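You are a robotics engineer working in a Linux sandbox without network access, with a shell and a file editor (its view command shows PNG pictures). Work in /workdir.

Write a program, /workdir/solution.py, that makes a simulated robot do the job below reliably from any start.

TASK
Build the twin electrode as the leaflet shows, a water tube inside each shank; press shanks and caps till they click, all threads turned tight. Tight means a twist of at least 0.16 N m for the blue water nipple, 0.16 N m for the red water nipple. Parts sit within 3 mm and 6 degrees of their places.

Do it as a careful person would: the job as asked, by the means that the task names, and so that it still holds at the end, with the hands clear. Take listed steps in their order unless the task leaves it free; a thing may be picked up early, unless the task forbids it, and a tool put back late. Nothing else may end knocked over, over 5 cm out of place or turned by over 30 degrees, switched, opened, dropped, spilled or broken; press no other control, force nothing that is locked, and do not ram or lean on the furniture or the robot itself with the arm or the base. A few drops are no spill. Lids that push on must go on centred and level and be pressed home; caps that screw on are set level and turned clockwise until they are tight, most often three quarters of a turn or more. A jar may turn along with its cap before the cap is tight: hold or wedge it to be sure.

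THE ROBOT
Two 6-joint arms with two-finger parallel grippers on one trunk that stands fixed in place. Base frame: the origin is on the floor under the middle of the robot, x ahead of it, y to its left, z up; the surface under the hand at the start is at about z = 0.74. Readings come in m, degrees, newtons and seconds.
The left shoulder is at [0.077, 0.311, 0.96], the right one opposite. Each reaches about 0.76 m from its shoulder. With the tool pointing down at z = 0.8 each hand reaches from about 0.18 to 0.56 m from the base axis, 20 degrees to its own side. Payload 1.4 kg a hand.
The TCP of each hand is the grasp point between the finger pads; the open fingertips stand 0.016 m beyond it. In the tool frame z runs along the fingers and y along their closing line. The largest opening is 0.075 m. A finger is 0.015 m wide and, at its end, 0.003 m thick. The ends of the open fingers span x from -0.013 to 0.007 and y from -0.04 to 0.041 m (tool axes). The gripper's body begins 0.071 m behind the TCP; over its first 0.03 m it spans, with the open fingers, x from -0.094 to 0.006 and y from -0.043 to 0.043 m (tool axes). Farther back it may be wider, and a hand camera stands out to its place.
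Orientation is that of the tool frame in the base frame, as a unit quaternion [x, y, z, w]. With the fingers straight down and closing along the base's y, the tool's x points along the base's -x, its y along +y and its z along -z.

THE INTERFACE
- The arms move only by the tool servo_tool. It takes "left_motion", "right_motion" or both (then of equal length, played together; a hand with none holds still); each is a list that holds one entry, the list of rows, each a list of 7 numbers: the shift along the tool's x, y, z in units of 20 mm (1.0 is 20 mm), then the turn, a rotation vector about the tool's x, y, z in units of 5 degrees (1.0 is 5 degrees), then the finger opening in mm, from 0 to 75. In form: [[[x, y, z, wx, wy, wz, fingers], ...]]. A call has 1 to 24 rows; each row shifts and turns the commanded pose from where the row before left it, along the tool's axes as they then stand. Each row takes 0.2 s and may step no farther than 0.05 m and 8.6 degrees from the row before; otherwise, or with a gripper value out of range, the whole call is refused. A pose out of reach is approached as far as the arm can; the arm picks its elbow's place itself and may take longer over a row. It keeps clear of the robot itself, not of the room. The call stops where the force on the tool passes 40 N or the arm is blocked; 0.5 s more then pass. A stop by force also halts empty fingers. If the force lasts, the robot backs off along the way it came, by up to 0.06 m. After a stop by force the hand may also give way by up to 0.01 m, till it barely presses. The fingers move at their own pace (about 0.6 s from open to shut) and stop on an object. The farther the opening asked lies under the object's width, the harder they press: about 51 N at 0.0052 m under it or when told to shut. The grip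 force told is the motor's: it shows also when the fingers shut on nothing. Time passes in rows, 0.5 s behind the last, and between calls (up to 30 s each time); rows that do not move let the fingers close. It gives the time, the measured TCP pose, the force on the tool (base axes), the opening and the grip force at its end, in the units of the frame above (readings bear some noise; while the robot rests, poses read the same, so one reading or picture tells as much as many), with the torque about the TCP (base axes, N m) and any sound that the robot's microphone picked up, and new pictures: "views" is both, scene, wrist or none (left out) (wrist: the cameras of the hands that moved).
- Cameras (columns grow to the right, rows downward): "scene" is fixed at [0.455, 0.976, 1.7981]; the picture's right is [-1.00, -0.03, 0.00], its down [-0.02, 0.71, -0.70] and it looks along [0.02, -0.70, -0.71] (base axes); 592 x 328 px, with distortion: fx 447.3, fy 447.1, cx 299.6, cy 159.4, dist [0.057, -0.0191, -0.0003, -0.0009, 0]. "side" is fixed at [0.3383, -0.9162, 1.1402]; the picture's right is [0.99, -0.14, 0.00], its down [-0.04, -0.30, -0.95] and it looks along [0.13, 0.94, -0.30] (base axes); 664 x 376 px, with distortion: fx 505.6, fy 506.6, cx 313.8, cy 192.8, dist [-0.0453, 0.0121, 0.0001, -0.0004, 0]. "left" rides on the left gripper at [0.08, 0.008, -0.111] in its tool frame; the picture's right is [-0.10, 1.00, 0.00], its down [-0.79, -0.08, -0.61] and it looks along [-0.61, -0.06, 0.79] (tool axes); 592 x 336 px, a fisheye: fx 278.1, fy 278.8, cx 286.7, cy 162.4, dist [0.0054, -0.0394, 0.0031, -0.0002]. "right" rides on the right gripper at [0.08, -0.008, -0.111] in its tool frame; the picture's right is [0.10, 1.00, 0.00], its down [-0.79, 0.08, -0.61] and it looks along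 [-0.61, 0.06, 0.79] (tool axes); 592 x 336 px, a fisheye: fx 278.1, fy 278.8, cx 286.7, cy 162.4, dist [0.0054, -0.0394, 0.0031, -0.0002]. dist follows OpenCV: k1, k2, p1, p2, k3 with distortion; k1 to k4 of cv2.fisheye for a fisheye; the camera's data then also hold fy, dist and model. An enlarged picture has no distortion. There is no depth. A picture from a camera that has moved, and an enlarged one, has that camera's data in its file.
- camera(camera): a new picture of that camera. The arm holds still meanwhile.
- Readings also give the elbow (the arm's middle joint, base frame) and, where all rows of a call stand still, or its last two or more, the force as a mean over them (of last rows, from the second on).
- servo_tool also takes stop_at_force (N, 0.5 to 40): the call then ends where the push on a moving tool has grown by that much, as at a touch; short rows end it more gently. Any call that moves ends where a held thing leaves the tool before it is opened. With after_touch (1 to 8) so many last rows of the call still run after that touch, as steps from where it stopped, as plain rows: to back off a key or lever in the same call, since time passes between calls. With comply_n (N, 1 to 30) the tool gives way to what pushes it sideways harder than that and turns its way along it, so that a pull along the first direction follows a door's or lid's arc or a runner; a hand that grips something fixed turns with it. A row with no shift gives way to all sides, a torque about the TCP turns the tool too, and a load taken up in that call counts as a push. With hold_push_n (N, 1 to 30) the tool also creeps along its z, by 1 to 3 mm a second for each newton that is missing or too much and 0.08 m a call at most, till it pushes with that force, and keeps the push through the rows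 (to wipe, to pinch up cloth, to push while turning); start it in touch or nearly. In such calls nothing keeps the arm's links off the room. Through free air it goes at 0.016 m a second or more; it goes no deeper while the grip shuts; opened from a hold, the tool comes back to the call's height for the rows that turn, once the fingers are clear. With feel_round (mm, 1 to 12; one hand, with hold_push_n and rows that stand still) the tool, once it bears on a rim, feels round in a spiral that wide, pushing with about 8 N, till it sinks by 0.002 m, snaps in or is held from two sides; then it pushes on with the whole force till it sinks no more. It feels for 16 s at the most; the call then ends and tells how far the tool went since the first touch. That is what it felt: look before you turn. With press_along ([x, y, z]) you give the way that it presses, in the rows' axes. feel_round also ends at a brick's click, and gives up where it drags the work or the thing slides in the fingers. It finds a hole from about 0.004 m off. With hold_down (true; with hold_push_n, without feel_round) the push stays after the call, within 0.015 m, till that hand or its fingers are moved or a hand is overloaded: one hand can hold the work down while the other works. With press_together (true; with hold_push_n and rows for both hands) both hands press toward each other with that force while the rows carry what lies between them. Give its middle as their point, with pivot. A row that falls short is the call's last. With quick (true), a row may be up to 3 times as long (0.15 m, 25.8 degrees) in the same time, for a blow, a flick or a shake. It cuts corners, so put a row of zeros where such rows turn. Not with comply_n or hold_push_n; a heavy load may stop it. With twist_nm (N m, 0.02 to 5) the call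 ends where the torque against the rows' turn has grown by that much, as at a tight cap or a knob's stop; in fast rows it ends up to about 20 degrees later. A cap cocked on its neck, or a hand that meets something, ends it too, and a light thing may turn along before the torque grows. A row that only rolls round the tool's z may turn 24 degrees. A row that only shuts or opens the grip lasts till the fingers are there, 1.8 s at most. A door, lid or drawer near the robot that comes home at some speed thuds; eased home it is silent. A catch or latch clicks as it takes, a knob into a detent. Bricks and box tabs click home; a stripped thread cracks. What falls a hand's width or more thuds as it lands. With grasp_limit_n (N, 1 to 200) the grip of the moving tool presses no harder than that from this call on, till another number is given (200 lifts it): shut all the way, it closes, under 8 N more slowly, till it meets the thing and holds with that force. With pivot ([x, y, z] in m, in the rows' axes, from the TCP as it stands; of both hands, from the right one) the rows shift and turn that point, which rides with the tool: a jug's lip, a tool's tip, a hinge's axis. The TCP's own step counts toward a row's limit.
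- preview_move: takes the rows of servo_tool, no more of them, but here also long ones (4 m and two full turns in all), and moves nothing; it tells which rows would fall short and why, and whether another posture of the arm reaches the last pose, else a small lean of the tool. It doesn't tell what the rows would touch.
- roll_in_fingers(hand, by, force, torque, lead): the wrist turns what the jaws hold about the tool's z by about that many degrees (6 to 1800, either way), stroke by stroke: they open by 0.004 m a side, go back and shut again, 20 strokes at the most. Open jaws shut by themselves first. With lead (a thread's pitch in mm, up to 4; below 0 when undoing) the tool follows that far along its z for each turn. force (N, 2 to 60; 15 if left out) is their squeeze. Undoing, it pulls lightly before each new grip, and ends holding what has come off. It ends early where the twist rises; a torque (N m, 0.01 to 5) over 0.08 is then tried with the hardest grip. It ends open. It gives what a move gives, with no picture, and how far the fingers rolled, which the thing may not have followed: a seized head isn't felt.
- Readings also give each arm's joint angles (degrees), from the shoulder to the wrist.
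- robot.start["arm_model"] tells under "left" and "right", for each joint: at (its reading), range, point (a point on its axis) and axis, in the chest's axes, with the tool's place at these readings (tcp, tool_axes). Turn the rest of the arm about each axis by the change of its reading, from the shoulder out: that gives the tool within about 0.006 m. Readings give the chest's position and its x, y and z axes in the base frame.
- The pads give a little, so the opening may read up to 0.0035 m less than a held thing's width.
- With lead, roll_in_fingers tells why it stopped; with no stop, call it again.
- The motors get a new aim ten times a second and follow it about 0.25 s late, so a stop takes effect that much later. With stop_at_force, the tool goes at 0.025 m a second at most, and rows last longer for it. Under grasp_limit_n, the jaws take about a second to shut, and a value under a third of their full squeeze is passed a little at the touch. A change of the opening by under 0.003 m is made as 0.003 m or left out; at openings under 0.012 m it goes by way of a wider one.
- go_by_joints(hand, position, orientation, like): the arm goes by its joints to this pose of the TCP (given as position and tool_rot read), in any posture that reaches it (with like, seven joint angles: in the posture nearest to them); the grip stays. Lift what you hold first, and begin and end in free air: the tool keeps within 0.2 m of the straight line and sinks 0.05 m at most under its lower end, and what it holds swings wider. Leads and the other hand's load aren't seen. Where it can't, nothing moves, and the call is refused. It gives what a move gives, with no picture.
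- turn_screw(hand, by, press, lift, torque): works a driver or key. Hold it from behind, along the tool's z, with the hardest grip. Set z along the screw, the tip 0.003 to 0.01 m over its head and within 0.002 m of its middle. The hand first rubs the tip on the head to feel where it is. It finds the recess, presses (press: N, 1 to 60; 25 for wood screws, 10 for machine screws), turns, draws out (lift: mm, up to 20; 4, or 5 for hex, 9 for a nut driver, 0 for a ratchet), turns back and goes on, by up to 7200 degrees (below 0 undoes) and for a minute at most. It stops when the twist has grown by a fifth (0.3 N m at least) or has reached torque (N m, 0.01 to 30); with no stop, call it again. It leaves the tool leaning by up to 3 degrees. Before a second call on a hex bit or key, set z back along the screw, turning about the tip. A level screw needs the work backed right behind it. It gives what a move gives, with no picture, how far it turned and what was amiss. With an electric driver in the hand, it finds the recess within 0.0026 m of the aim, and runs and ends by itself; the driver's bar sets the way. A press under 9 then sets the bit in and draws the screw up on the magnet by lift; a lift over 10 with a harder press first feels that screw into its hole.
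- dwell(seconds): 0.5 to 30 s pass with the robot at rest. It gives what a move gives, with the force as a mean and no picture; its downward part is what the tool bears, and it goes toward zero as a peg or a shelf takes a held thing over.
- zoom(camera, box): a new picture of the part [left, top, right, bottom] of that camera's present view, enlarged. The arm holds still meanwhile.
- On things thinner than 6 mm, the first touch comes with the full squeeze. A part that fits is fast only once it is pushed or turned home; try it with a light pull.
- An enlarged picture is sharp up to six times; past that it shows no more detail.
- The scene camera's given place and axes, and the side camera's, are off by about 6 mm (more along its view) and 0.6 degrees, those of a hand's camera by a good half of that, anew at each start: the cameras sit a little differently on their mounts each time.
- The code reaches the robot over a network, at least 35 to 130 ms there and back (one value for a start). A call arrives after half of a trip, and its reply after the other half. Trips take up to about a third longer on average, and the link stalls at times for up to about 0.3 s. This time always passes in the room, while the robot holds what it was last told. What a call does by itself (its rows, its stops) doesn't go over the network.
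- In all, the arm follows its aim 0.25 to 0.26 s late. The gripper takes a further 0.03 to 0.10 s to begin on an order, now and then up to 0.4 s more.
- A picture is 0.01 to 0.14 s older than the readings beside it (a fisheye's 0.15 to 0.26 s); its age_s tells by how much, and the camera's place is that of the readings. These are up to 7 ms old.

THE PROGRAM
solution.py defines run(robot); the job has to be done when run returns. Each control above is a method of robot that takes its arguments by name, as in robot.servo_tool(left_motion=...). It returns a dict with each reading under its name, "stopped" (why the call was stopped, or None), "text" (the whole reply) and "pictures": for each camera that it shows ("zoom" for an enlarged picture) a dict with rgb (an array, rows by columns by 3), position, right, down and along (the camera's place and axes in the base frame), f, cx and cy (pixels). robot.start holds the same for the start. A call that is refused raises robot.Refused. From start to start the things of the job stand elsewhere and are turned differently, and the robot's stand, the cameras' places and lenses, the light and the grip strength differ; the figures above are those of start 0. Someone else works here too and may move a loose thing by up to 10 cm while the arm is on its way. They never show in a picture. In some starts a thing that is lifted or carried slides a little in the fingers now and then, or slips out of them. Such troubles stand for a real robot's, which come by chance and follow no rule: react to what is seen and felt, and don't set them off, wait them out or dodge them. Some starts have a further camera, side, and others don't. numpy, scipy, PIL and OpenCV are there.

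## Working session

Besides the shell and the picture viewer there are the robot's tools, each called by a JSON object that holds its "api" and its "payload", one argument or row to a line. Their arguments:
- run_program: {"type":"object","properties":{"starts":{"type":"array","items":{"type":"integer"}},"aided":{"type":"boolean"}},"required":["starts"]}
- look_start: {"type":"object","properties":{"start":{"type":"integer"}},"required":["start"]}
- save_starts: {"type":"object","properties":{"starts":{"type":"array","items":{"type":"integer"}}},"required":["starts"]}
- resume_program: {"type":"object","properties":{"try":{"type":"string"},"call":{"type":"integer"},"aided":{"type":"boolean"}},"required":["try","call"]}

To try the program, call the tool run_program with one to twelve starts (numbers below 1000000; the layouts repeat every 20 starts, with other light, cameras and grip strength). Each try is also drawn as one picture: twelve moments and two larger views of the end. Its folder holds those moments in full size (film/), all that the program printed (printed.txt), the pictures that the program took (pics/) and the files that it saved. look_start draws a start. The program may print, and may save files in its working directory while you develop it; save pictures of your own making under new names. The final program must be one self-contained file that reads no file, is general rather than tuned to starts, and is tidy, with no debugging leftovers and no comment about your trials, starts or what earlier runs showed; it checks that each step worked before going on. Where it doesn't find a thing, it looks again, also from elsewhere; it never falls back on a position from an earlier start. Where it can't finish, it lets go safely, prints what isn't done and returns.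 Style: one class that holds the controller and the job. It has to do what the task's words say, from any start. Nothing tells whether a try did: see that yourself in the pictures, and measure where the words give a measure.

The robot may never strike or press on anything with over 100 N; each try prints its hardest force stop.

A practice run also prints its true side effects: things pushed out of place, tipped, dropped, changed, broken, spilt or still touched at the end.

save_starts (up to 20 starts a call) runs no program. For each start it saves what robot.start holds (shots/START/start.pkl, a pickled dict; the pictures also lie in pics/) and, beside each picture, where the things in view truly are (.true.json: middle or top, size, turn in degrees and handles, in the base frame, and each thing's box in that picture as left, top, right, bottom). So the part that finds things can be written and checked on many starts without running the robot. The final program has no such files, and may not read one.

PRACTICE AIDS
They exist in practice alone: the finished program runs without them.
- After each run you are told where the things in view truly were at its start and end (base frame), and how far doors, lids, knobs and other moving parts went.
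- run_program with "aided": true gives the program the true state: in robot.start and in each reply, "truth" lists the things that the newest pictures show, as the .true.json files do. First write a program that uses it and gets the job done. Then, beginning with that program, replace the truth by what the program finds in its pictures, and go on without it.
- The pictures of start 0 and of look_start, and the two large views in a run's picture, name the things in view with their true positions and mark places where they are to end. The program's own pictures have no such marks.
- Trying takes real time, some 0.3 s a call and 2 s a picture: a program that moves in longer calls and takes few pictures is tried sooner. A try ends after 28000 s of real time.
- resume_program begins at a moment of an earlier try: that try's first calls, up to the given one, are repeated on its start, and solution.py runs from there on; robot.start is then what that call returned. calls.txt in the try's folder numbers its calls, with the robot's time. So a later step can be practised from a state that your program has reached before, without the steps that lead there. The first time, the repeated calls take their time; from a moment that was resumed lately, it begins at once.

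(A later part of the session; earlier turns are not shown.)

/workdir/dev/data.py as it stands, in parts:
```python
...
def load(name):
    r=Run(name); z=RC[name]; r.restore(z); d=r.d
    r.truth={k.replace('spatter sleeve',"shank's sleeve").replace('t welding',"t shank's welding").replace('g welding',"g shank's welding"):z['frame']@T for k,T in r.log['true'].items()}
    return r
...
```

```bash
cd /workdir/dev; cat /tmp/bash_jobs.1000/1667c4ba44f9/stdout | tail -8; cat n.sh; W=170 ./n.sh 033_start191 318 460 | head -90
```

```text
249 L14 cap at [232 366] r697: l[-53   0]:-55 HOLD 5 1s
255 L3 cap at [ 213 -241] r710: r[  0 -53]:-3 r[-37 -37]:-48 HOLD 4 1s
321 L7 sleeve at [196 -13] r713: l[-37 -37]:-44 HOLD 9 1s
419 L15 cap at [137 -27] r663: r[-26  45]:-27 HOLD 9 20s
486 L7 cap at [ 236 -403] r703: r[-51 -13]:-50 HOLD 8 1s
584 L6 cap at [ 231 -358] r699: r[-51 -13]:-49 HOLD 8 1s
616 L7 dust cap at [176 -33] r702: l[-37 -37]:-45 HOLD 8 2s
701 L1 cap at [218 245] r685: l[-53   0]:-53 HOLD 5 1s
#!/bin/bash
# n.sh RUN [from] [to] : notes, without the screwing's measurements
awk -v a=${2:-0} -v b=${3:-99999} '{n=substr($1,2)+0; if(n>=a&&n<=b) print}' /workdir/runs/$1/notes.txt | grep -v "< stops so far: [0-9]*\(, the hardest at [0-9]* N\)\?$" | sed -E 's/\.0([],])/\1/g; s/, /,/g; s/ +/ /g; s/ base \[[^]]*\] lean \[[^]]*\]//' | cut -c1-${W:-150}
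[323 t567] m [-0.1,0.3,55] -> [-0.1,0.5,55.2] lean [0.1,0.4] [95,96,86,95] true [-2,1,55] tilt 1 b [2,1,-0]
[333 t581] m [1.2,0.3,51.7] -> [1.1,0.2,51.8] lean [-0.3,-0.1] [93,97,93,91] true [-1,-0,52] tilt 1 b [2,1,0]
[341 t592] m [0.4,-0.6,56] -> [0.3,-0.9,56.2] lean [-0,0.2] [92,100,91,93] true [-2,-1,56] tilt 0 b [2,1,-0]
[352 t606] m [-0.5,0.6,51.1] -> [-0.1,1,51] lean [0.1,-0.4] [96,98,98,94] true [-2,1,51] tilt 0 b [2,1,0]
[352 t606] PRINT Trying again: the red water nipple does not go in
[352 t606] RECOVER red water nipple held False
[354 t610] recovered held
[354 t610] STEP red water nipple held
[354 t610] setting 23.4 watcher 16.3
[363 t618] m [1,1.1,68.4] -> [0.5,1.4,68.5] lean [0.5,0.6] [91,100,93,94] true [-1,2,68] tilt 1 b [2,1,-0]
[369 t624] m [-0,0.1,54.6] -> [0.2,-0.2,54.3] lean [-0.3,0.1] [93,95,91,92] true [-2,-0,54] tilt 0 b [2,1,0]
[379 t638] m [0.1,0.2,51.8] -> [0.5,0.3,51.8] lean [-0.4,-0.1] [95,98,96,93] true [-2,-0,52] tilt 1 b [2,1,0]
[386 t647] m [0.7,-0.8,55.5] -> [0.2,-0.8,55.5] lean [0.1,-0] [93,98,90,92] true [-2,-1,55] tilt 0 b [2,0,0]
[396 t661] m [-0.2,0.1,51.5] -> [0.1,-0,51.6] lean [-0,-0] [95,100,96,92] true [-2,-0,52] tilt 1 b [2,1,0]
[403 t669] m [-0.1,-1.4,55.8] -> [0.2,-1,56.7] lean [-0.3,0.3] [89,98,95,95] true [-2,-1,57] tilt 1 b [2,-0,-1]
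[413 t683] m [0.8,1,52.5] -> [0.6,0.8,51.5] lean [-0.6,-0.5] [94,100,100,94] true [-2,1,51] tilt 1 b [2,1,0]
[421 t694] m [-0.1,-0.7,54.4] -> [-0.4,-0.9,54.4] lean [-0,0.3] [95,89,95,93] true [-2,-1,54] tilt 1 b [2,0,0]
[430 t707] m [0.1,-0.2,51.5] -> [0.4,-0.1,51.7] lean [-0.4,-0.2] [92,98,100,93] true [-2,-0,52] tilt 1 b [2,0,0]
[438 t717] m [1,0.8,57.7] -> [1,0.7,57.7] lean [-0.1,0.4] [93,98,95,95] true [-1,1,58] tilt 1 b [2,-0,-0]
[443 t721] m [-0.4,-0.1,55.3] -> [-0.6,-0.4,55.2] lean [0.2,0.1] [94,96,93,93] true [-2,-0,55] tilt 0 b [2,0,-0]
[453 t735] m [-0.6,0.3,51.5] -> [-0.3,0.7,51.4] lean [-0.2,-0.2] [95,98,98,95] true [-2,1,51] tilt 1 b [2,0,0]
[453 t735] PRINT Trying again: the red water nipple does not go in
[453 t735] RECOVER red water nipple held True
```

```bash
cd /workdir/dev; W=170 ./n.sh 033_start191 262 322 | head -40;  W=170 ./n.sh 033_start191 453 560 | head -40; cat pv.py; cat debug.py
```

```text
[266 t495] m [0.4,1.5,55.3] -> [0.3,1.7,55.3] lean [-0.1,-0.3] [93,96,97,92] true [-2,2,55] tilt 0 b [2,1,0]
[273 t503] m [-0.6,-0.3,55] -> [-0.3,-0.6,55] lean [0.2,0.6] [93,93,96,93] true [-2,-0,55] tilt 1 b [2,1,-0]
[282 t516] m [0.2,-0.9,51.3] -> [0.2,-0.6,51.6] lean [-0.2,-0.2] [94,100,98,92] true [-2,-1,52] tilt 0 b [2,0,0]
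[290 t527] m [0,0.6,57.7] -> [-0.1,0.3,57.4] lean [-0.2,0.2] [94,98,95,96] true [-2,1,57] tilt 1 b [2,0,0]
[299 t540] m [0.3,0.5,51.6] -> [0.5,0.7,51.7] lean [-0.3,-0.3] [94,100,95,96] true [-2,1,52] tilt 1 b [2,0,0]
[305 t545] m [-0.1,0.1,55.7] -> [-0.6,-0.2,55.5] lean [0.5,0.5] [96,98,95,96] true [-2,-0,55] tilt 1 b [2,0,0]
[317 t561] m [-0.1,0.4,51.7] -> [0.4,0.4,51.7] lean [-0.2,-0.2] [94,98,92,94] true [-2,-0,52] tilt 1 b [2,1,0]
[453 t735] m [-0.6,0.3,51.5] -> [-0.3,0.7,51.4] lean [-0.2,-0.2] [95,98,98,95] true [-2,1,51] tilt 1 b [2,0,0]
[453 t735] PRINT Trying again: the red water nipple does not go in
[453 t735] RECOVER red water nipple held True
[462 t760] recovered loose
[462 t760] STEP red water nipple loose
[465 t767] identify right [0.63,0.15] [357,-110,12] [-0.88,0.48,0.01]
[465 t767] plan right tilt 53.0 open 44 total 5.5 direct
[469 t784] last look [0.89] [0.2,-0.9,1.6,0.9,-0.1,-0]
[473 t792] closed right width 24.4 in hand [12.5,-0,22.7] [-0.8,0,-0.6]
[474 t794] STEP red water nipple held
[474 t794] setting 6.2 watcher 7.2
[483 t817] m [0.8,-1.2,71] -> [2.3,1.2,70.9] lean [0,0.8] [98,88] true [0,2,71] tilt 1 b [-0,-1,-1]
[487 t823] m [0.1,0.8,55.8] -> [0.4,0.7,55.9] lean [-0,0.3] [94,85] true [-2,1,56] tilt 1 b [-0,-1,-0]
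[494 t833] m [0,-0.7,50] -> [0.2,-1,50] lean [-0.6,1] [96,85] true [-2,-0,50] tilt 1 b [-0,-1,-0]
[500 t841] m [0,0,48] -> [-0.1,-0.1,48.1] lean [0.4,0.2] [96,97] true [-2,-0,48] tilt 0 b [-0,-1,-0]
[500 t841] STEP red water nipple set
[513 t873] stroke 19 20 0.07
[514 t873] m [0,0,48.1] -> [-0,-0,47.5] lean [-0.2,-0.2] [90] true [-2,-0,48] tilt 0 b [3,-3,1]
[520 t889] stroke 19 20 0.04
[521 t889] m [-0,0,47.5] -> [0,-0,47] lean [-0.3,-0.1] [91] true [-2,-0,47] tilt 0 b [3,-3,1]
[527 t905] stroke 19 20 0.08
[528 t905] m [-0,0,47] -> [-0,-0,46.5] lean [-0.2,-0.2] [90] true [-2,-0,47] tilt 0 b [3,-3,1]
[534 t921] stroke 19 20 -0.01
[535 t921] m [0,0,46.5] -> [-0,-0,46] lean [-0.2,-0.2] [90] true [-2,-0,46] tilt 0 b [3,-3,1]
[542 t940] stroke 19 20 0.08
[543 t940] m [0,0,46] -> [-0.1,-0.1,45.4] lean [-0,-0.1] [91] true [-2,-0,46] tilt 0 b [3,-3,1]
[549 t956] stroke 19 20 0.06
[550 t956] m [0,0,45.4] -> [-0.1,-0,44.9] lean [-0,-0.2] [90] true [-2,-0,45] tilt 0 b [3,-3,1]
[557 t974] stroke 19 20 0.05
[558 t974] m [-0,0,44.9] -> [-0.1,-0.1,44.4] lean [-0.2,-0.1] [90] true [-2,-0,45] tilt 0 b [3,-3,1]
"""python3 dev/pv.py RUN calls... : pictures with the fitted outlines (cyan: guess, magenta: fit)"""
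from off import *
def pic(r,i,size=None):
    d=r.d; v=r.view(i); m=v.meta; im=v.rgb[:,:,::-1].copy(); d.holder.pose=m['holder']
    for p in d.parts: p.state,p.pose=m['parts'][p.name]
    for b,T in zip(d.blocks,m['blocks']): b.pose=T
    if 'fit' in m:
        by={t.name:t for t in [d.holder]+d.parts}; ts=[by[k] for k in m['fit'][1] if k in by]
        for t in ts[-2:]:
            if t.pose is not None and t is not d.holder and not os.environ.get('NOGUESS'): dots(im,d.edges(v,t)[1],(255,255,0),.6)
        v.pose=m['fit'][0]
        for t in ts: t.pose=m['fit'][1][t.name]
        for t in ts: dots(im,d.edges(v,t)[1],(255,0,255),1.1)
    return cv2.resize(im,None,fx=size/im.shape[1],fy=size/im.shape[1],interpolation=cv2.INTER_AREA) if size else im
if __name__=='__main__':
    r=Run(sys.argv[1]); ns=[m['n'] for m in r.metas]; I=[]
    for a in sys.argv[2:]:
        if a.startswith('-'): I+=range(len(ns)+int(a),len(ns))
        elif ':' in a: lo,hi=map(int,a.split(':')); I+=[i for i,n in enumerate(ns) if lo<=n<=hi]
        else: I.append(ns.index(int(a)))
    cols=min(len(I),4 if len(I)!=6 else 3) if len(I)<13 else 6; size=int(os.environ.get('SIZE',min(500,1440//cols)))
    sheet([pic(r,i,size) for i in I],cols,labels=['%d %s'%(ns[i],r.metas[i]['camera']) for i in I])
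import pickle, time, traceback, os
np.set_printoptions(precision=1, suppress=True, linewidth=200)
def r1(x,n=1): return np.round(np.asarray(x,float),n).tolist()
def extra(rep): return [l for l in rep['text'].split('\n') if not l.startswith(('stops so far','left_','right_','chest','time','left joints','right joints'))]
class Spy:
    def __init__(s,robot,dbg): s._r=robot; s._d=dbg; s.start=robot.start; s.Refused=robot.Refused; s.n=0
    def __getattr__(s,name):
        f=getattr(s._r,name)
        def call(**k):
            r=f(**k); s.n+=1; d=s._d
            if r.get('truth'): d.take_truth(r['truth'])
            d.calls.append((s.n,name,k,{a:b for a,b in r.items() if a not in('pictures','truth')}))
            if name!='zoom' and extra(r): d.note('  <',' | '.join(extra(r))[:200])
            return r
        return call
class Debug(TwinElectrode):
    def __init__(s,robot,saved=None):
        s.calls=[]; s.metas=[]; s.true={}; s.notes=[]; s.t0=time.time(); s.c0=time.process_time(); s.marks={}
        if saved:
            s.robot=Spy(robot,s); z=pickle.load(open(f'/workdir/runs/{saved[0]}/mark_{saved[1]}.pkl','rb')); s.robot.n=z.pop('n'); s.__dict__.update(z); s.hand_shapes={}
            s.holder.shape=s.holder_shape(); return
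        super().__init__(Spy(robot,s))
        s.take_truth(robot.start.get('truth',[]))
    def mark(s,label):
        for c in s.cameras.values(): c.lens={**c.lens,'rgb':np.zeros((*c.lens['rgb'].shape[:2],0))}
        z={k:v for k,v in s.__dict__.items() if k not in('robot','calls','metas','notes','t0','c0','marks','hand_shapes','survey')}; z['n']=s.robot.n
        s.reply={k:v for k,v in s.reply.items() if k!='pictures'}; z['reply']=s.reply
        pickle.dump(z,open(f'mark_{s.robot.n}.pkl','wb'))
    def take_truth(s,things):
        if isinstance(things,dict): things=things.get('things',[])
        for t in things:
            c=np.array(t['centre'])*1000-TABLE; L=t['size'][2]*1000
            T=pose(c,(0,0,t['yaw']))@pose(turn=(0,t.get('tilt',0),0))@pose((0,0,-L/2)); name=t['name']
            if name in('spatter sleeve','welding cap'):
                name="shank's "+name.replace('spatter ',''); ks=[k for k in s.true if k.endswith(name)]; d=[np.linalg.norm(s.true[k].c-c) for k in ks]
                if len(ks)<2 and (not ks or d[0]>20): name=('long ','short ')[len(ks)]+name
                else:
                    held=[a.load.name for a in s.arms.values() if a.load and a.load.name in ks] if hasattr(s,'arms') else []
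                    name=ks[int(np.argmin(d))] if min(d)<20 or not held else held[0]
            s.true[name]=Record(pose=T,c=c,raw=t,n=s.robot.n if hasattr(s,'robot') else 0)
    def say(s,*a): print('[%d t%.0f]'%(s.robot.n,s.reply['time']),*a,flush=True); s.note(*a)
    def note(s,*a): s.notes.append('[%d t%.0f] '%(s.robot.n,s.reply['time'])+' '.join(str(x) for x in a))
    def view_of(s,name,picture):
        v=super().view_of(name,picture); v.n=s.robot.n
        v.meta=dict(n=v.n,camera=name,f=v.f,centre=v.centre,pose=v.pose,angles=v.angles,given=s.given_pose(picture),tag=getattr(s,'tag',''),
            hands=[(s.arms[h].width,k.pose) for h,k in zip(HANDS,v.hands)],balls=v.balls,holder=s.holder.pose,
            parts={p.name:(p.state,p.pose) for p in s.parts},blocks=[b.pose for b in s.blocks],leaflet=s.leaflet.pose,true={k:(t.pose,t.n) for k,t in s.true.items()})
        s.metas.append(v.meta); return v
    def refine(s,loose,views,things,*a,**k):
        r=super().refine(loose,views,things,*a,**k)
        for v in views:
            if hasattr(v,'meta') and things[0].pose is not None: v.meta['fit']=(v.pose,{t.name:t.pose for t in things if hasattr(t,'name')})
        return r
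    def frame(s):
        """truth -> robot frame, from the holder"""
        return getattr(s,'truth_frame',np.eye(4))
    def use_truth(s):
        ks=[k for k in s.true if k.endswith('block')]
        for b,k in zip(s.blocks,ks): b.pose=s.frame()@pose(s.true[k].c*(1,1,0),(0,0,s.true[k].raw['yaw']))
        for p in s.parts:
            if p.name in s.true and p.state=='loose': p.pose=s.frame()@s.true[p.name].pose
    def where(s,p,T=None):
        """a part's place over its hole"""
        T=inverse(s.upright(p,0))@(p.pose if T is None else T); return '%s lean %s'%(r1(T[:3,3]),r1(T[:2,2]/RAD))
    def truly(s,p):
        t=s.true[p.name]; c=apply(inverse(s.upright(p,0))@s.frame(),t.c)-(0,0,p.length/2); return 'true %s tilt %s'%(r1(c,0),t.raw.get('tilt',0))
    def state(s):
        return dict(holder=s.holder.pose,offsets={h:a.offsets for h,a in s.arms.items()},errors={n:c.error for n,c in s.cameras.items()},mounts={n:c.mount for n,c in s.cameras.items()},
                    sightings=s.sightings,parts={p.name:(p.state,p.pose) for p in s.parts},blocks=[b.pose for b in s.blocks])
    def dump(s):
        pickle.dump(dict(calls=s.calls,metas=s.metas,state=s.state(),true={k:t.pose for k,t in s.true.items()}),open('log.pkl','wb')); open('notes.txt','w').write('\n'.join(s.notes)+'\n')
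        print('real %.0f s, cpu %.0f s, sim %.0f s, calls %d, pics %d'%(time.time()-s.t0,time.process_time()-s.c0,s.reply['time'],s.robot.n,len(s.metas)))
SAVED=None
def run(robot):
    d=Test(robot,SAVED)
    try: d.main()
    except Exception: print(traceback.format_exc()[-700:]); d.note(traceback.format_exc())
    d.dump()
_print=print
class Verbose(Debug):
    def search_fingers(s,a,p,v):
        s.note('  SEARCH'); super().search_fingers(a,p,v)
    def shove(s,p,u):
        s.note('  SHOVE',u.arm.name,r1(u.total),r1(u.way,0),r1(apply(u.tool,(0,0,16))),r1(u.tool[:3,2],2)); s.taking=True
        try: super().shove(p,u)
        finally: s.taking=False
    def measure(s,p,cams,*k):
        w=s.where(p); ok=super().measure(p,cams,*k); b=s.base_of(p); a=s.arms.get(cams[0].camera); sh=s.last_shares
        s.note('  m',w[:w.index('lean')],'->',s.where(p),'base '+s.where(b) if b and b.kind=='tube' else '',r1(sh*100,0),s.truly(p) if p.name in s.true and s.true[p.name].n>=s.robot.n-1 else '','b',r1(a.bias,0) if a else ''); return ok
    def best_fit(s,*a):
        s.last_shares=super().best_fit(*a); return s.last_shares
    def watching(s,*a):
        r=super().watching(*a); s.last_watch=r.cost; return r
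    def regrip(s,p):
        a,c=super().regrip(p); s.note('  regrip',a.name,'width',r1(a.width),'watcher',r1(s.last_watch),c); return a,c
    def travel(s,a,T):
        super().travel(a,T); e=inverse(a.aim)@a.reading
        if np.linalg.norm(e[:3,3])>12 or np.linalg.norm(turn_of(e))>2.5: s.note('  AIM OFF',a.name,r1(e[:3,3]),r1(turn_of(e)))
    def refresh(s):
        for p,q in zip(s.parts,s.part_list()):
            for k,v in q.__dict__.items():
                if k not in ('pose','state','support','name','hole','tilts','fallen','moves','presses','tried') or not hasattr(p,k): setattr(p,k,v)
    def close_on(s,a,p,f):
        super().close_on(a,p,f); s.note('  closed',a.name,'width',r1(a.width),'in hand',r1(p.in_hand[:3,3]),r1(p.in_hand[:3,2],2))
    def take(s,p,h):
        s.taking=True
        try: super().take(p,h)
        finally: s.taking=False
    def fit_resting(s,p,v,*r):
        sh=super().fit_resting(p,v,*r)
        if getattr(s,'taking',0): s.note('  last look',r1(sh,2),r1(p.moved))
        return sh
    def identify(s,p,v):
        r=super().identify(p,v); s.note('  identify',v[0].camera,r1(r,2),r1(apply(p.pose,p.shape.centre),0),r1(p.pose[:3,2],2)); return r
    def plan(s,p):
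        h=super().plan(p); s.note('  plan',*((h.arm.name,'tilt',r1(h.tilt,0),'open',h.opening,'total',r1(h.total),'direct' if h.direct else 'ROUGH') if h.total<math.inf else ('NONE',))); return h
    def setting(s,a,p,ih,watched=False):
        r=super().setting(a,p,ih,watched)
        if watched and r.cost<math.inf: s.note('  setting',r1(r.cost),'watcher',r1(r.watcher.cost))
        return r
    def press(s,a,p,f):
        r=super().press(a,p,f); s.note('  press',f,s.sound,'tilt',r1(math.acos(-a.pose[2,2])/RAD,0)); return r
    def stroke(s,a,p,t,f,*k):
        r=super().stroke(a,p,t,f,*k); s.note('  stroke',len(t),f,r1(r,2)); return r
    def survey(s):
        super().survey(); s.note('SURVEY',len(s.sightings),[len(s.cameras[h].tcps) for h in HANDS],'leaflet',s.leaflet.pose is not None,r1([t.support for t in s.blocks+s.parts]))
        G=[(s.true[p.name].c,apply(p.pose,p.shape.centre)) for p in s.parts if p.name in s.true and p.pose is not None and p.kind not in('sleeve','cap')]
        if len(G)>2:
            G=np.array(G); x=least_squares(lambda x:(apply(pose((x[0],x[1],0),(0,0,x[2])),G[:,0])-G[:,1])[:,:2].ravel(),np.zeros(3),loss='cauchy').x; s.truth_frame=pose((x[0],x[1],0),(0,0,x[2]))
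    def advance(s,p):
        s.note('STEP',p.name,p.state); s.mark(p.name+' '+p.state); super().advance(p)
    def recover(s,p,again):
        s.note('RECOVER',p.name,p.state,again); super().recover(p,again); s.note('  recovered',p.state)
    def mount(s,p):
        if p.state!='home': super().mount(p)
    def build(s):
        global print
        print=lambda *a,**k:(_print('[%d]'%s.robot.n,*a,**k),s.note('PRINT',*a))
        try: super().build()
        finally: print=_print
```

```bash
cd /workdir/dev; W=170 ./n.sh 033_start190 505 600 | head -40; echo; W=170 ./n.sh 033_start188 815 935 | head -50
```

```text
[507 t966] m [-0.7,0.4,38.2] -> [-0.1,-0.1,37.4] lean [-0.3,0.2] [99,96] true [-0,-0,38] tilt 0 b [-2,0,-2]
[510 t969] m [0.6,0.1,40] -> [0.5,0.4,39.5] lean [-0.1,0.1] [99,98] true [-0,1,40] tilt 0 b [-2,1,-2]
[513 t973] m [-0.1,0.2,40] -> [0.1,0.4,40.1] lean [-0.1,-0.1] [99,98] true [-0,-0,41] tilt 0 b [-2,1,-2]
[516 t976] m [0.3,-0.1,33.9] -> [0.1,-0.4,33.7] lean [-0,0.2] [100,98] true [-0,-0,34] tilt 0 b [-2,1,-2]
[522 t985] m [0,-0,20] -> [-0.2,0.1,18.9] lean [-0.2,-0.3] [87,94] true [-0,-0,20] tilt 0 b [-2,1,-2]
[522 t985] STEP long shank loose
[526 t994] identify left [0.62,0.28] [442,105,12] [-0.99,0.15,-0.05]
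[526 t994] plan left tilt -42.0 open 38 total 8.4 direct
[529 t999] last look [0.56] [0.1,-1.6,0.5,0.1,0.1,-1.7]
[529 t999] last look [0.56] [0.1,-1.6,0.5,0.1,0.2,-2.1]
[534 t1010] closed left width 18.7 in hand [-33.8,0,45.1] [0.67,-0,-0.74]
[535 t1012] STEP long shank held
[535 t1012] setting 3.1 watcher 2.4
[545 t1037] m [2.7,3.7,135.6] -> [2,8.4,133] lean [0.3,-4.9] [58,71] true [2,4,132] tilt 5 b [1,3,-1]
[551 t1049] m [-0.2,-0.9,120.4] -> [-0.1,-0.9,121.5] lean [0.1,0.4] [63,69] true [-1,-1,122] tilt 0 b [1,3,-4]
[551 t1049] PRINT Trying again: something holds up the long shank
[551 t1049] RECOVER long shank held False
[553 t1052] recovered held
[553 t1052] STEP long shank held
[553 t1052] setting 3.1 watcher 2.4
[562 t1070] m [2.4,2.9,136.7] -> [2.1,3.2,137.4] lean [-0.4,0] [55,69] true [1,3,137] tilt 1 b [1,3,-4]
[562 t1070] SEARCH
[562 t1070] m [2.6,3,137.1] -> [2.3,3.2,137.3] lean [-0.5,-0] [54,70] true [1,3,137] tilt 1 b [1,3,-4]
[568 t1088] m [0.2,0.1,121.4] -> [-0,0,121.5] lean [-0,0] [66,80] true [-1,-0,121] tilt 1 b [1,3,-4]
[568 t1088] PRINT Trying again: the left arm does not reach that far
[568 t1088] RECOVER long shank held True
[578 t1120] recovered loose
[578 t1120] STEP long shank loose
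[582 t1126] identify left [0.77,0.39] [356,132,12] [-0.02,1,-0.06]
[582 t1126] plan left tilt 57.0 open 50 total 5.7 direct
[586 t1137] last look [0.78] [0.1,0.8,-3.8,0.3,0.2,-0.3]
[590 t1146] closed left width 20.2 in hand [34.9,-0,31.2] [-0.84,0,-0.54]
[591 t1148] STEP long shank held
[591 t1148] setting 1.7 watcher 2.7
[593 t1158] AIM OFF left [21.3,-0.8,-2.2] [0.1,3.8,0.1]
[599 t1167] m [-2.9,-2.3,130.6] -> [-2.3,-2.8,132.4] lean [-0.3,0.8] [81,88] true [-3,-2,133] tilt 0 b [-3,-1,-3]

[816 t1555] closed left width 15.2 in hand [6.9,0,14.8] [-0.94,-0,-0.34]
[817 t1556] STEP long shank's welding cap held
[817 t1556] setting 7.5 watcher 7.8
[824 t1572] m [-1.9,1.3,154.6] -> [-1.1,0.3,154.9] lean [-1,2.1] [95,84] true [-1,1,155] tilt 1 b [-2,0,-2]
[830 t1583] m [1.4,-0.7,139.9] -> [0.4,-0.2,140] lean [1.6,0.6] [72,83] true [1,1,140] tilt 3 b [-2,-0,-2]
[831 t1583] < heard: pop
[833 t1587] m [-0.1,-0.2,134.1] -> [-0.2,0.1,134.6] lean [2.5,-1.2] [62,87] true [-0,1,134] tilt 2 b [-1,-0,-2]
[834 t1587] < heard: snap
[839 t1597] m [0,0,134] -> [1.1,-2,131.2] lean [-1.6,1.2] [42,30] true [2,-4,132] tilt 31 b [-1,-0,-2]
[839 t1597] PRINT Trying again: the long shank's welding cap does not stand in its place
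[839 t1597] RECOVER long shank's welding cap set False
[843 t1608] m [0,-0,134] -> [-0.1,-0.2,133.3] lean [0,-0.1] [33] true [2,-4,132] tilt 31 b [0,0,0]
[846 t1613] m [0,0,134] -> [0.3,-0,137.2] lean [0,0.2] [70] true [2,-4,132] tilt 31 b [0,0,0]
[846 t1613] recovered set
[846 t1613] STEP long shank's welding cap set
[857 t1637] regrip left width 15.2 watcher 8.4 ['left','right']
[860 t1638] m [-0.4,-1.7,137.2] -> [1.1,-1.8,134.6] lean [-0.4,-0.3] [80,45] true [3,-2,132] tilt 25 b [0,-3,0]
[863 t1647] < heard: snap
[864 t1654] press 21 snap tilt 40.0
[866 t1654] m [-1.3,-0.6,125.8] -> [-0.5,-0.4,126.4] lean [1,-1.4] [100,98] true [-0,1,126] tilt 4 b [-1,-3,-1]
[870 t1659] m [-0,0,126] -> [0.2,0,126.5] lean [-0.7,-3] [93,97] true [-0,1,126] tilt 4 b [-1,-3,-1]
[870 t1659] STEP short shank's welding cap loose
[873 t1664] identify right [0.87,0.22] [497,-42,8] [-0.9,-0.44,0]
[873 t1664] plan left tilt -50.0 open 34 total 8.3 direct
[877 t1676] last look [0.88] [-1,-0.4,-10.6,1.4,0.3,-0]
[881 t1685] closed left width 15.2 in hand [-9.3,0,22.3] [0.77,-0,-0.64]
[882 t1687] STEP short shank's welding cap held
[882 t1687] setting 16.1 watcher 6.2
[889 t1703] m [1,1.3,132.9] -> [0.3,1.7,137] lean [-0.3,-0.5] [95,95] true [1,3,137] tilt 1 b [1,0,1]
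[895 t1716] m [0.4,1.2,124.3] -> [0.5,1.3,124.9] lean [-0,0.2] [93,95] true [1,2,125] tilt 1 b [2,1,1]
[895 t1716] PRINT Trying again: something holds up the short shank's welding cap
[895 t1716] RECOVER short shank's welding cap held False
[897 t1719] recovered held
[897 t1719] STEP short shank's welding cap held
[897 t1719] setting 18.4 watcher 16.6
[908 t1746] m [0.2,0.5,132.5] -> [-0.8,-0.8,132.5] lean [-1,-1.3] [65,0,99,91] true [-1,-0,132] tilt 2 b [0,-0,0]
[914 t1758] m [-0.3,-0.9,115] -> [0.3,-1,115] lean [-1.3,1.3] [71,0,94,93] true [-0,1,115] tilt 1 b [0,-1,0]
[915 t1758] < heard: pop
[919 t1768] m [0.4,-0.1,110.1] -> [0.3,-0.4,109.9] lean [-1.6,1] [69,0,96,94] true [-0,1,110] tilt 1 b [0,-1,0]
[921 t1777] < heard: snap
[926 t1780] m [0,0,110] -> [0.1,0.1,110] lean [-0.6,0.1] [78,98,92,96] true [-0,1,110] tilt 0 b [0,-1,0]
[926 t1780] STEP short shank's welding cap set
```

```bash
cd /workdir/dev; W=170 ./n.sh 033_start186 895 990 | head -40; echo; W=170 ./n.sh 033_start195 225 275 | head -20; echo; W=170 ./n.sh 033_start194 805 880 | head -30
```

```text
[897 t1731] m [-0.3,-1.1,139.1] -> [-0.3,-1.1,136.8] lean [2.4,-0.9] [76,88] true [2,-4,137] tilt 2 b [-4,1,-1]
[901 t1738] m [0.2,-0.1,139] -> [-0.2,0.3,139.2] lean [1,-0.7] [76,94] true [2,-3,139] tilt 2 b [-4,0,-1]
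[909 t1753] m [0.1,0.7,135.2] -> [0.1,1.1,134.9] lean [1.2,-1.4] [92,94] true [2,-2,135] tilt 1 b [-4,1,-1]
[914 t1760] m [-0,-0,134] -> [-0.1,0,134.5] lean [-1.1,-0.1] [89,91] true [2,-3,135] tilt 1 b [-4,1,-1]
[914 t1760] STEP long shank's welding cap set
[929 t1792] regrip left width 15.4 watcher 9.7 ['left','right']
[932 t1793] m [-0,0.6,133.8] -> [0.1,0,134.6] lean [-1.5,0.4] [98,81] true [2,-3,135] tilt 2 b [-1,0,-2]
[935 t1799] < heard: snap
[936 t1806] press 21 snap tilt 25.0
[938 t1806] m [0.3,0.7,127.4] -> [-0,0.3,127.6] lean [-0.4,-0.7] [95,86] true [2,-3,128] tilt 1 b [-2,-1,-2]
[941 t1818] press 26 snap tilt 24.0
[943 t1818] m [-1.2,-1.4,127.8] -> [-0.3,-0.3,127.4] lean [0.6,0.7] [98,93] true [2,-3,128] tilt 1 b [-2,-0,-1]
[945 t1822] < stopped in row 16 (left hand): the arm was blocked (hand on something outside); the commanded pose is now the measured one
[946 t1827] press 30 snap tilt 21.0
[948 t1827] m [0.7,0.9,127.6] -> [-0,0.2,127.4] lean [0.6,-1.3] [98,96] true [2,-3,127] tilt 3 b [-1,-0,-1]
[948 t1827] PRINT Trying again: the long shank's welding cap does not go home
[948 t1827] RECOVER long shank's welding cap set False
[956 t1841] m [-0,-0,127.9] -> [0,-0,127.6] lean [0,-0.4] [98] true [2,-3,127] tilt 3 b [0,0,0]
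[956 t1841] recovered set
[956 t1841] STEP long shank's welding cap set
[967 t1862] regrip left width 15.4 watcher 9.8 ['left','right']
[970 t1863] m [-0,0.6,127] -> [-0.3,-0.1,127.3] lean [2,-0.2] [97,91] true [2,-3,127] tilt 3 b [-2,-1,-2]
[972 t1868] < stopped in row 16 (left hand): the arm was blocked (hand on something outside); the commanded pose is now the measured one
[973 t1873] press 30 snap tilt 28.0
[975 t1873] m [-0.2,0,127.4] -> [-0.2,-0.1,127.3] lean [0.6,0.5] [100,81] true [2,-3,127] tilt 1 b [-2,-1,-1]
[979 t1878] m [-0,0,126] -> [0.3,0.1,127] lean [-0.3,-1] [96,93] true [2,-3,127] tilt 1 b [-2,-1,-1]
[979 t1878] STEP short shank's welding cap loose
[982 t1883] identify right [0.55,0.02] [429,-377,8] [-1,0.06,-0]
[985 t1891] identify right [0.71,0.13] [426,-381,8] [-1,-0.06,-0]
[985 t1891] plan right tilt -58.0 open 34 total 8.4 direct
[988 t1899] last look [0.8] [0.8,-3.5,-3.1,3.8,-0.4,-0]

[226 t435] closed right width 24.5 in hand [-18.8,-0,21.8] [0.85,0,-0.53]
[227 t437] STEP red water nipple held
[227 t437] setting 6.9 watcher 6.5
[237 t458] m [0.8,-4.1,67.2] -> [2,-0.1,67.6] lean [0.2,1.1] [96,97] true [2,0,68] tilt 1 b [2,-3,-2]
[243 t468] m [2.7,0.2,60.6] -> [2.6,0.1,60.8] lean [-0.5,0.1] [98,97] true [2,0,61] tilt 1 b [2,-3,-3]
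[243 t468] PRINT Trying again: something holds up the red water nipple
[243 t468] RECOVER red water nipple held False
[245 t470] recovered held
[245 t470] STEP red water nipple held
[245 t470] setting 6.2 watcher 5.6
[252 t481] m [3.6,-3.4,69.7] -> [3.6,-3.4,69.6] lean [-0.6,0.1] [96,98] true [3,-3,70] tilt 1 b [2,-3,-2]
[258 t491] m [0.8,-0.4,55] -> [0.5,-0.3,54.7] lean [0.3,-0.3] [98,96] true [-0,0,55] tilt 1 b [2,-2,-3]
[261 t494] m [0.1,-0,47.6] -> [0.2,-0.5,48.1] lean [-0.3,1.3] [86,95] true [-0,0,48] tilt 0 b [2,-3,-3]
[267 t502] m [-0,0,48] -> [-0,-0.3,48.1] lean [0.3,0.6] [93,99] true [-0,0,48] tilt 0 b [2,-3,-3]
[267 t502] STEP red water nipple set

[815 t1492] regrip left width 15.7 watcher 9.7 ['left','right']
[818 t1493] m [0.3,0.4,133.9] -> [0.3,0.2,135.4] lean [-0.3,0.8] [100,75] true [-0,1,135] tilt 1 b [-1,-0,-1]
[820 t1497] < heard: snap
[821 t1503] press 21 snap tilt 25.0
[823 t1503] m [0.6,0.1,128.2] -> [0.2,0.4,127.9] lean [0.2,-0.4] [100,42] true [-0,1,127] tilt 1 b [-1,-1,-1]
[826 t1514] press 26 snap tilt 24.0
[828 t1514] m [-0.2,0.6,127.6] -> [0,0.3,127.9] lean [-0.2,0.2] [100,58] true [-0,1,127] tilt 1 b [-1,-1,0]
[830 t1519] < stopped in row 16 (left hand): the arm was blocked; the commanded pose is now the measured one
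[831 t1524] press 30 snap tilt 38.0
[833 t1524] m [-0.2,1.2,127.6] -> [-1.9,1.6,126.4] lean [3.5,-1.3] [66,75] true [-2,2,128] tilt 13 b [-0,1,-0]
[837 t1530] m [0,0,126] -> [-0.3,0.3,128.3] lean [-7.5,4] [91,83] true [-2,2,128] tilt 13 b [-0,1,-0]
[837 t1530] PRINT Trying again: the long shank's welding cap is not on its seat
[837 t1530] RECOVER long shank's welding cap set False
[842 t1540] m [0,0,128.3] -> [-0.1,-0,127.3] lean [0.3,0.1] [68] true [-2,2,128] tilt 13 b [0,0,0]
[842 t1540] recovered set
[842 t1540] STEP long shank's welding cap set
[853 t1561] regrip left width 15.4 watcher 9.7 ['left','right']
[856 t1562] m [0.6,0.7,126.9] -> [0.1,-0,126] lean [-0.3,0.1] [62,92] true [-2,2,128] tilt 12 b [-1,-1,-1]
[859 t1574] press 30 snap tilt 25.0
[861 t1574] m [0.2,0,125.3] -> [0.6,-0.2,126] lean [-2.5,0.9] [95,91] true [-1,2,127] tilt 11 b [-1,-1,-0]
[865 t1580] m [0,0,126] -> [-0.1,0.7,127.3] lean [-6.2,1.5] [97,86] true [-1,2,127] tilt 11 b [-1,-1,-0]
[865 t1580] STEP short shank's welding cap loose
[868 t1585] identify right [0.84,0.25] [396,-264,8] [0.98,-0.19,-0]
[868 t1585] plan right tilt 80.0 open 34 total 6.9 direct
[871 t1592] last look [0.89] [0.6,-2,-0.2,3.8,-0,0]
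[876 t1603] closed right width 15.4 in hand [8.2,-0,12.2] [-0.98,0,-0.17]
[877 t1604] STEP short shank's welding cap held
[877 t1604] setting 7.9 watcher 8.2
```

```bash
cd /workdir/runs/033_start194; ls | head -80; cat printed.txt | tail -20; W=200 /workdir/dev/n.sh 033_start194 770 866 | head -40
```

```text
calls.txt
film
film.png
log.pkl
mark_121.pkl
mark_236.pkl
mark_248.pkl
mark_278.pkl
mark_397.pkl
mark_407.pkl
mark_436.pkl
mark_447.pkl
mark_474.pkl
mark_485.pkl
mark_514.pkl
mark_525.pkl
mark_552.pkl
mark_566.pkl
mark_59.pkl
mark_599.pkl
mark_625.pkl
mark_638.pkl
mark_648.pkl
mark_685.pkl
mark_711.pkl
mark_722.pkl
mark_741.pkl
mark_753.pkl
mark_772.pkl
mark_784.pkl
mark_80.pkl
mark_803.pkl
mark_842.pkl
mark_865.pkl
mark_877.pkl
mark_915.pkl
mark_96.pkl
notes.txt
pics
printed.txt
solution.py
[837] Trying again: the long shank's welding cap is not on its seat
[943] The twin electrode is built.
real 1981 s, cpu 201 s, sim 1737 s, calls 943, pics 250
[772 t1411] m [-0,0,64] -> [-1.2,0.3,64] lean [0.3,0.2] [73,80] true [-1,1,64] tilt 0 b [-2,-0,-2]
[772 t1411] STEP long shank's welding cap loose
[775 t1417] identify left [0.79,0.2] [630,153,8] [-0.96,0.27,0]
[775 t1417] plan left tilt -50.0 open 34 total 8.4 direct
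[778 t1421] last look [0.85] [-0.3,-1.6,-4.1,-0.8,0.2,0]
[783 t1431] closed left width 15.0 in hand [-9.3,-0,22.1] [0.77,0,-0.64]
[784 t1433] STEP long shank's welding cap held
[784 t1433] setting 6.6 watcher 6.7
[791 t1448] m [-0.1,2.6,152.4] -> [-1,3.6,155.1] lean [2.3,-3.2] [89,96] true [-1,4,155] tilt 1 b [1,1,-2]
[795 t1454] m [-0.4,0.1,139.7] -> [-0.9,-0,139.3] lean [2.5,0.4] [91,96] true [-0,1,139] tilt 3 b [1,1,-2]
[798 t1458] m [0,0.2,134.6] -> [1,0.6,135.2] lean [-0.4,-0.3] [87,91] true [-0,1,135] tilt 2 b [1,1,-2]
[803 t1464] m [0,-0,134] -> [0.2,-0.1,134.5] lean [0.8,1.9] [94,100] true [-0,1,134] tilt 2 b [1,1,-2]
[803 t1464] STEP long shank's welding cap set
[815 t1492] regrip left width 15.7 watcher 9.7 ['left','right']
[818 t1493] m [0.3,0.4,133.9] -> [0.3,0.2,135.4] lean [-0.3,0.8] [100,75] true [-0,1,135] tilt 1 b [-1,-0,-1]
[820 t1497] < heard: snap
[821 t1503] press 21 snap tilt 25.0
[823 t1503] m [0.6,0.1,128.2] -> [0.2,0.4,127.9] lean [0.2,-0.4] [100,42] true [-0,1,127] tilt 1 b [-1,-1,-1]
[826 t1514] press 26 snap tilt 24.0
[828 t1514] m [-0.2,0.6,127.6] -> [0,0.3,127.9] lean [-0.2,0.2] [100,58] true [-0,1,127] tilt 1 b [-1,-1,0]
[830 t1519] < stopped in row 16 (left hand): the arm was blocked; the commanded pose is now the measured one
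[831 t1524] press 30 snap tilt 38.0
[833 t1524] m [-0.2,1.2,127.6] -> [-1.9,1.6,126.4] lean [3.5,-1.3] [66,75] true [-2,2,128] tilt 13 b [-0,1,-0]
[837 t1530] m [0,0,126] -> [-0.3,0.3,128.3] lean [-7.5,4] [91,83] true [-2,2,128] tilt 13 b [-0,1,-0]
[837 t1530] PRINT Trying again: the long shank's welding cap is not on its seat
[837 t1530] RECOVER long shank's welding cap set False
[842 t1540] m [0,0,128.3] -> [-0.1,-0,127.3] lean [0.3,0.1] [68] true [-2,2,128] tilt 13 b [0,0,0]
[842 t1540] recovered set
[842 t1540] STEP long shank's welding cap set
[853 t1561] regrip left width 15.4 watcher 9.7 ['left','right']
[856 t1562] m [0.6,0.7,126.9] -> [0.1,-0,126] lean [-0.3,0.1] [62,92] true [-2,2,128] tilt 12 b [-1,-1,-1]
[859 t1574] press 30 snap tilt 25.0
[861 t1574] m [0.2,0,125.3] -> [0.6,-0.2,126] lean [-2.5,0.9] [95,91] true [-1,2,127] tilt 11 b [-1,-1,-0]
[865 t1580] m [0,0,126] -> [-0.1,0.7,127.3] lean [-6.2,1.5] [97,86] true [-1,2,127] tilt 11 b [-1,-1,-0]
[865 t1580] STEP short shank's welding cap loose
```

```bash
cd /workdir/dev; export OMP_NUM_THREADS=1; NOGUESS=1 python3 pv.py 033_start194 817:837 860:865; python3 - <<'EOF'
import pickle,numpy as np,glob
for f in sorted(glob.glob('/workdir/runs/03[23]_start*/log.pkl')):
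    z=pickle.load(open(f,'rb')); T=z['true']
    print(f.split('/')[3], ' '.join('%s %.1f/%.0f'%(k[:9].replace(' ','')+k[-3:],T[k][2,3],np.degrees(np.arccos(min(1,T[k][2,2])))) for k in sorted(T) if 'cap' in k or k.endswith('shank')))
EOF
```

```text
032_start161 bluedustcap 66.0/0 longshanank 37.0/0 longshancap 126.0/1 reddustcap 66.0/1 shortshaank 37.0/0 shortshacap 102.0/1
032_start162 bluedustcap 66.0/1 longshanank 37.0/0 longshancap 126.0/1 reddustcap 66.0/0 shortshaank 37.0/0 shortshacap 102.0/1
032_start165 bluedustcap 66.0/0 longshanank 37.0/0 longshancap 126.0/0 reddustcap 66.0/1 shortshaank 37.0/0 shortshacap 102.0/1
032_start167 bluedustcap 66.0/0 longshanank 37.0/0 longshancap 126.0/0 reddustcap 66.0/0 shortshaank 37.0/0 shortshacap 102.0/1
032_start169 bluedustcap 66.0/0 longshanank 37.0/0 longshancap 126.0/1 reddustcap 66.0/0 shortshaank 37.0/0 shortshacap 102.0/1
032_start172 bluedustcap 66.0/0 longshanank 37.0/0 longshancap 126.0/1 reddustcap 66.0/1 shortshaank 37.0/0 shortshacap 102.0/2
032_start173 bluedustcap 66.0/1 longshanank 37.0/0 longshancap 126.0/0 reddustcap 66.0/0 shortshaank 37.0/0 shortshacap 102.0/0
032_start174 bluedustcap 66.0/1 longshanank 37.0/0 longshancap 126.0/2 reddustcap 66.0/1 shortshaank 37.0/0 shortshacap 102.0/1
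032_start176 bluedustcap 66.0/0 longshanank 37.0/0 longshancap 126.0/1 reddustcap 66.0/0 shortshaank 37.0/0 shortshacap 102.0/1
032_start177 bluedustcap 66.0/1 longshanank 37.0/0 longshancap 126.0/0 reddustcap 66.0/1 shortshaank 37.0/0 shortshacap 102.0/1
032_start178 bluedustcap 66.0/1 longshanank 37.0/0 longshancap 126.0/1 reddustcap 66.0/1 shortshaank 37.0/0 shortshacap 102.0/1
032_start193 bluedustcap 66.0/1 longshanank 37.0/0 longshancap 126.0/2 reddustcap 66.0/0 shortshaank 37.0/0 shortshacap 102.0/2
033_start180 bluedustcap 66.0/1 longshanank 37.0/0 longshancap 126.0/0 reddustcap 66.0/0 shortshaank 37.0/0 shortshacap 102.0/1
033_start181 bluedustcap 66.0/0 longshanank 13.7/92 longshancap 8.0/90 reddustcap 66.0/0 shortshaank 14.6/94 shortshacap 8.0/90
033_start183 bluedustcap 66.0/0 longshanank 37.0/0 longshancap 126.0/1 reddustcap 66.0/1 shortshaank 37.0/0 shortshacap 102.0/1
033_start184 bluedustcap 66.0/0 longshanank 37.0/0 longshancap 126.0/0 reddustcap 66.0/0 shortshaank 37.0/0 shortshacap 102.0/2
033_start186 bluedustcap 66.0/1 longshanank 37.0/0 longshancap 127.0/1 reddustcap 66.0/0 shortshaank 37.0/0 shortshacap 102.0/1
033_start188 bluedustcap 66.0/0 longshanank 37.0/0 longshancap 126.0/1 reddustcap 66.0/1 shortshaank 37.0/0 shortshacap 102.0/1
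033_start190 bluedustcap 66.0/0 longshanank 37.0/0 longshancap 126.0/1 reddustcap 66.0/1 shortshaank 37.0/0 shortshacap 102.0/0
033_start191 bluedustcap 66.0/1 longshanank 37.0/0 longshancap 126.0/1 reddustcap 66.0/0 shortshaank 37.0/0 shortshacap 102.0/0
033_start194 bluedustcap 66.0/1 longshanank 37.0/0 longshancap 127.2/11 reddustcap 66.0/0 shortshaank 37.0/0 shortshacap 102.0/2
033_start195 bluedustcap 66.0/1 longshanank 37.0/0 longshancap 126.0/0 reddustcap 66.0/0 shortshaank 37.0/0 shortshacap 102.0/1
033_start199 bluedustcap 66.0/0 longshanank 37.0/0 longshancap 126.0/1 reddustcap 66.0/1 shortshaank 37.0/0 shortshacap 102.0/1
033_start213 bluedustcap 66.0/1 longshanank 37.0/0 longshancap 126.0/1 reddustcap 66.0/0 shortshaank 37.0/0 shortshacap 102.0/1
```

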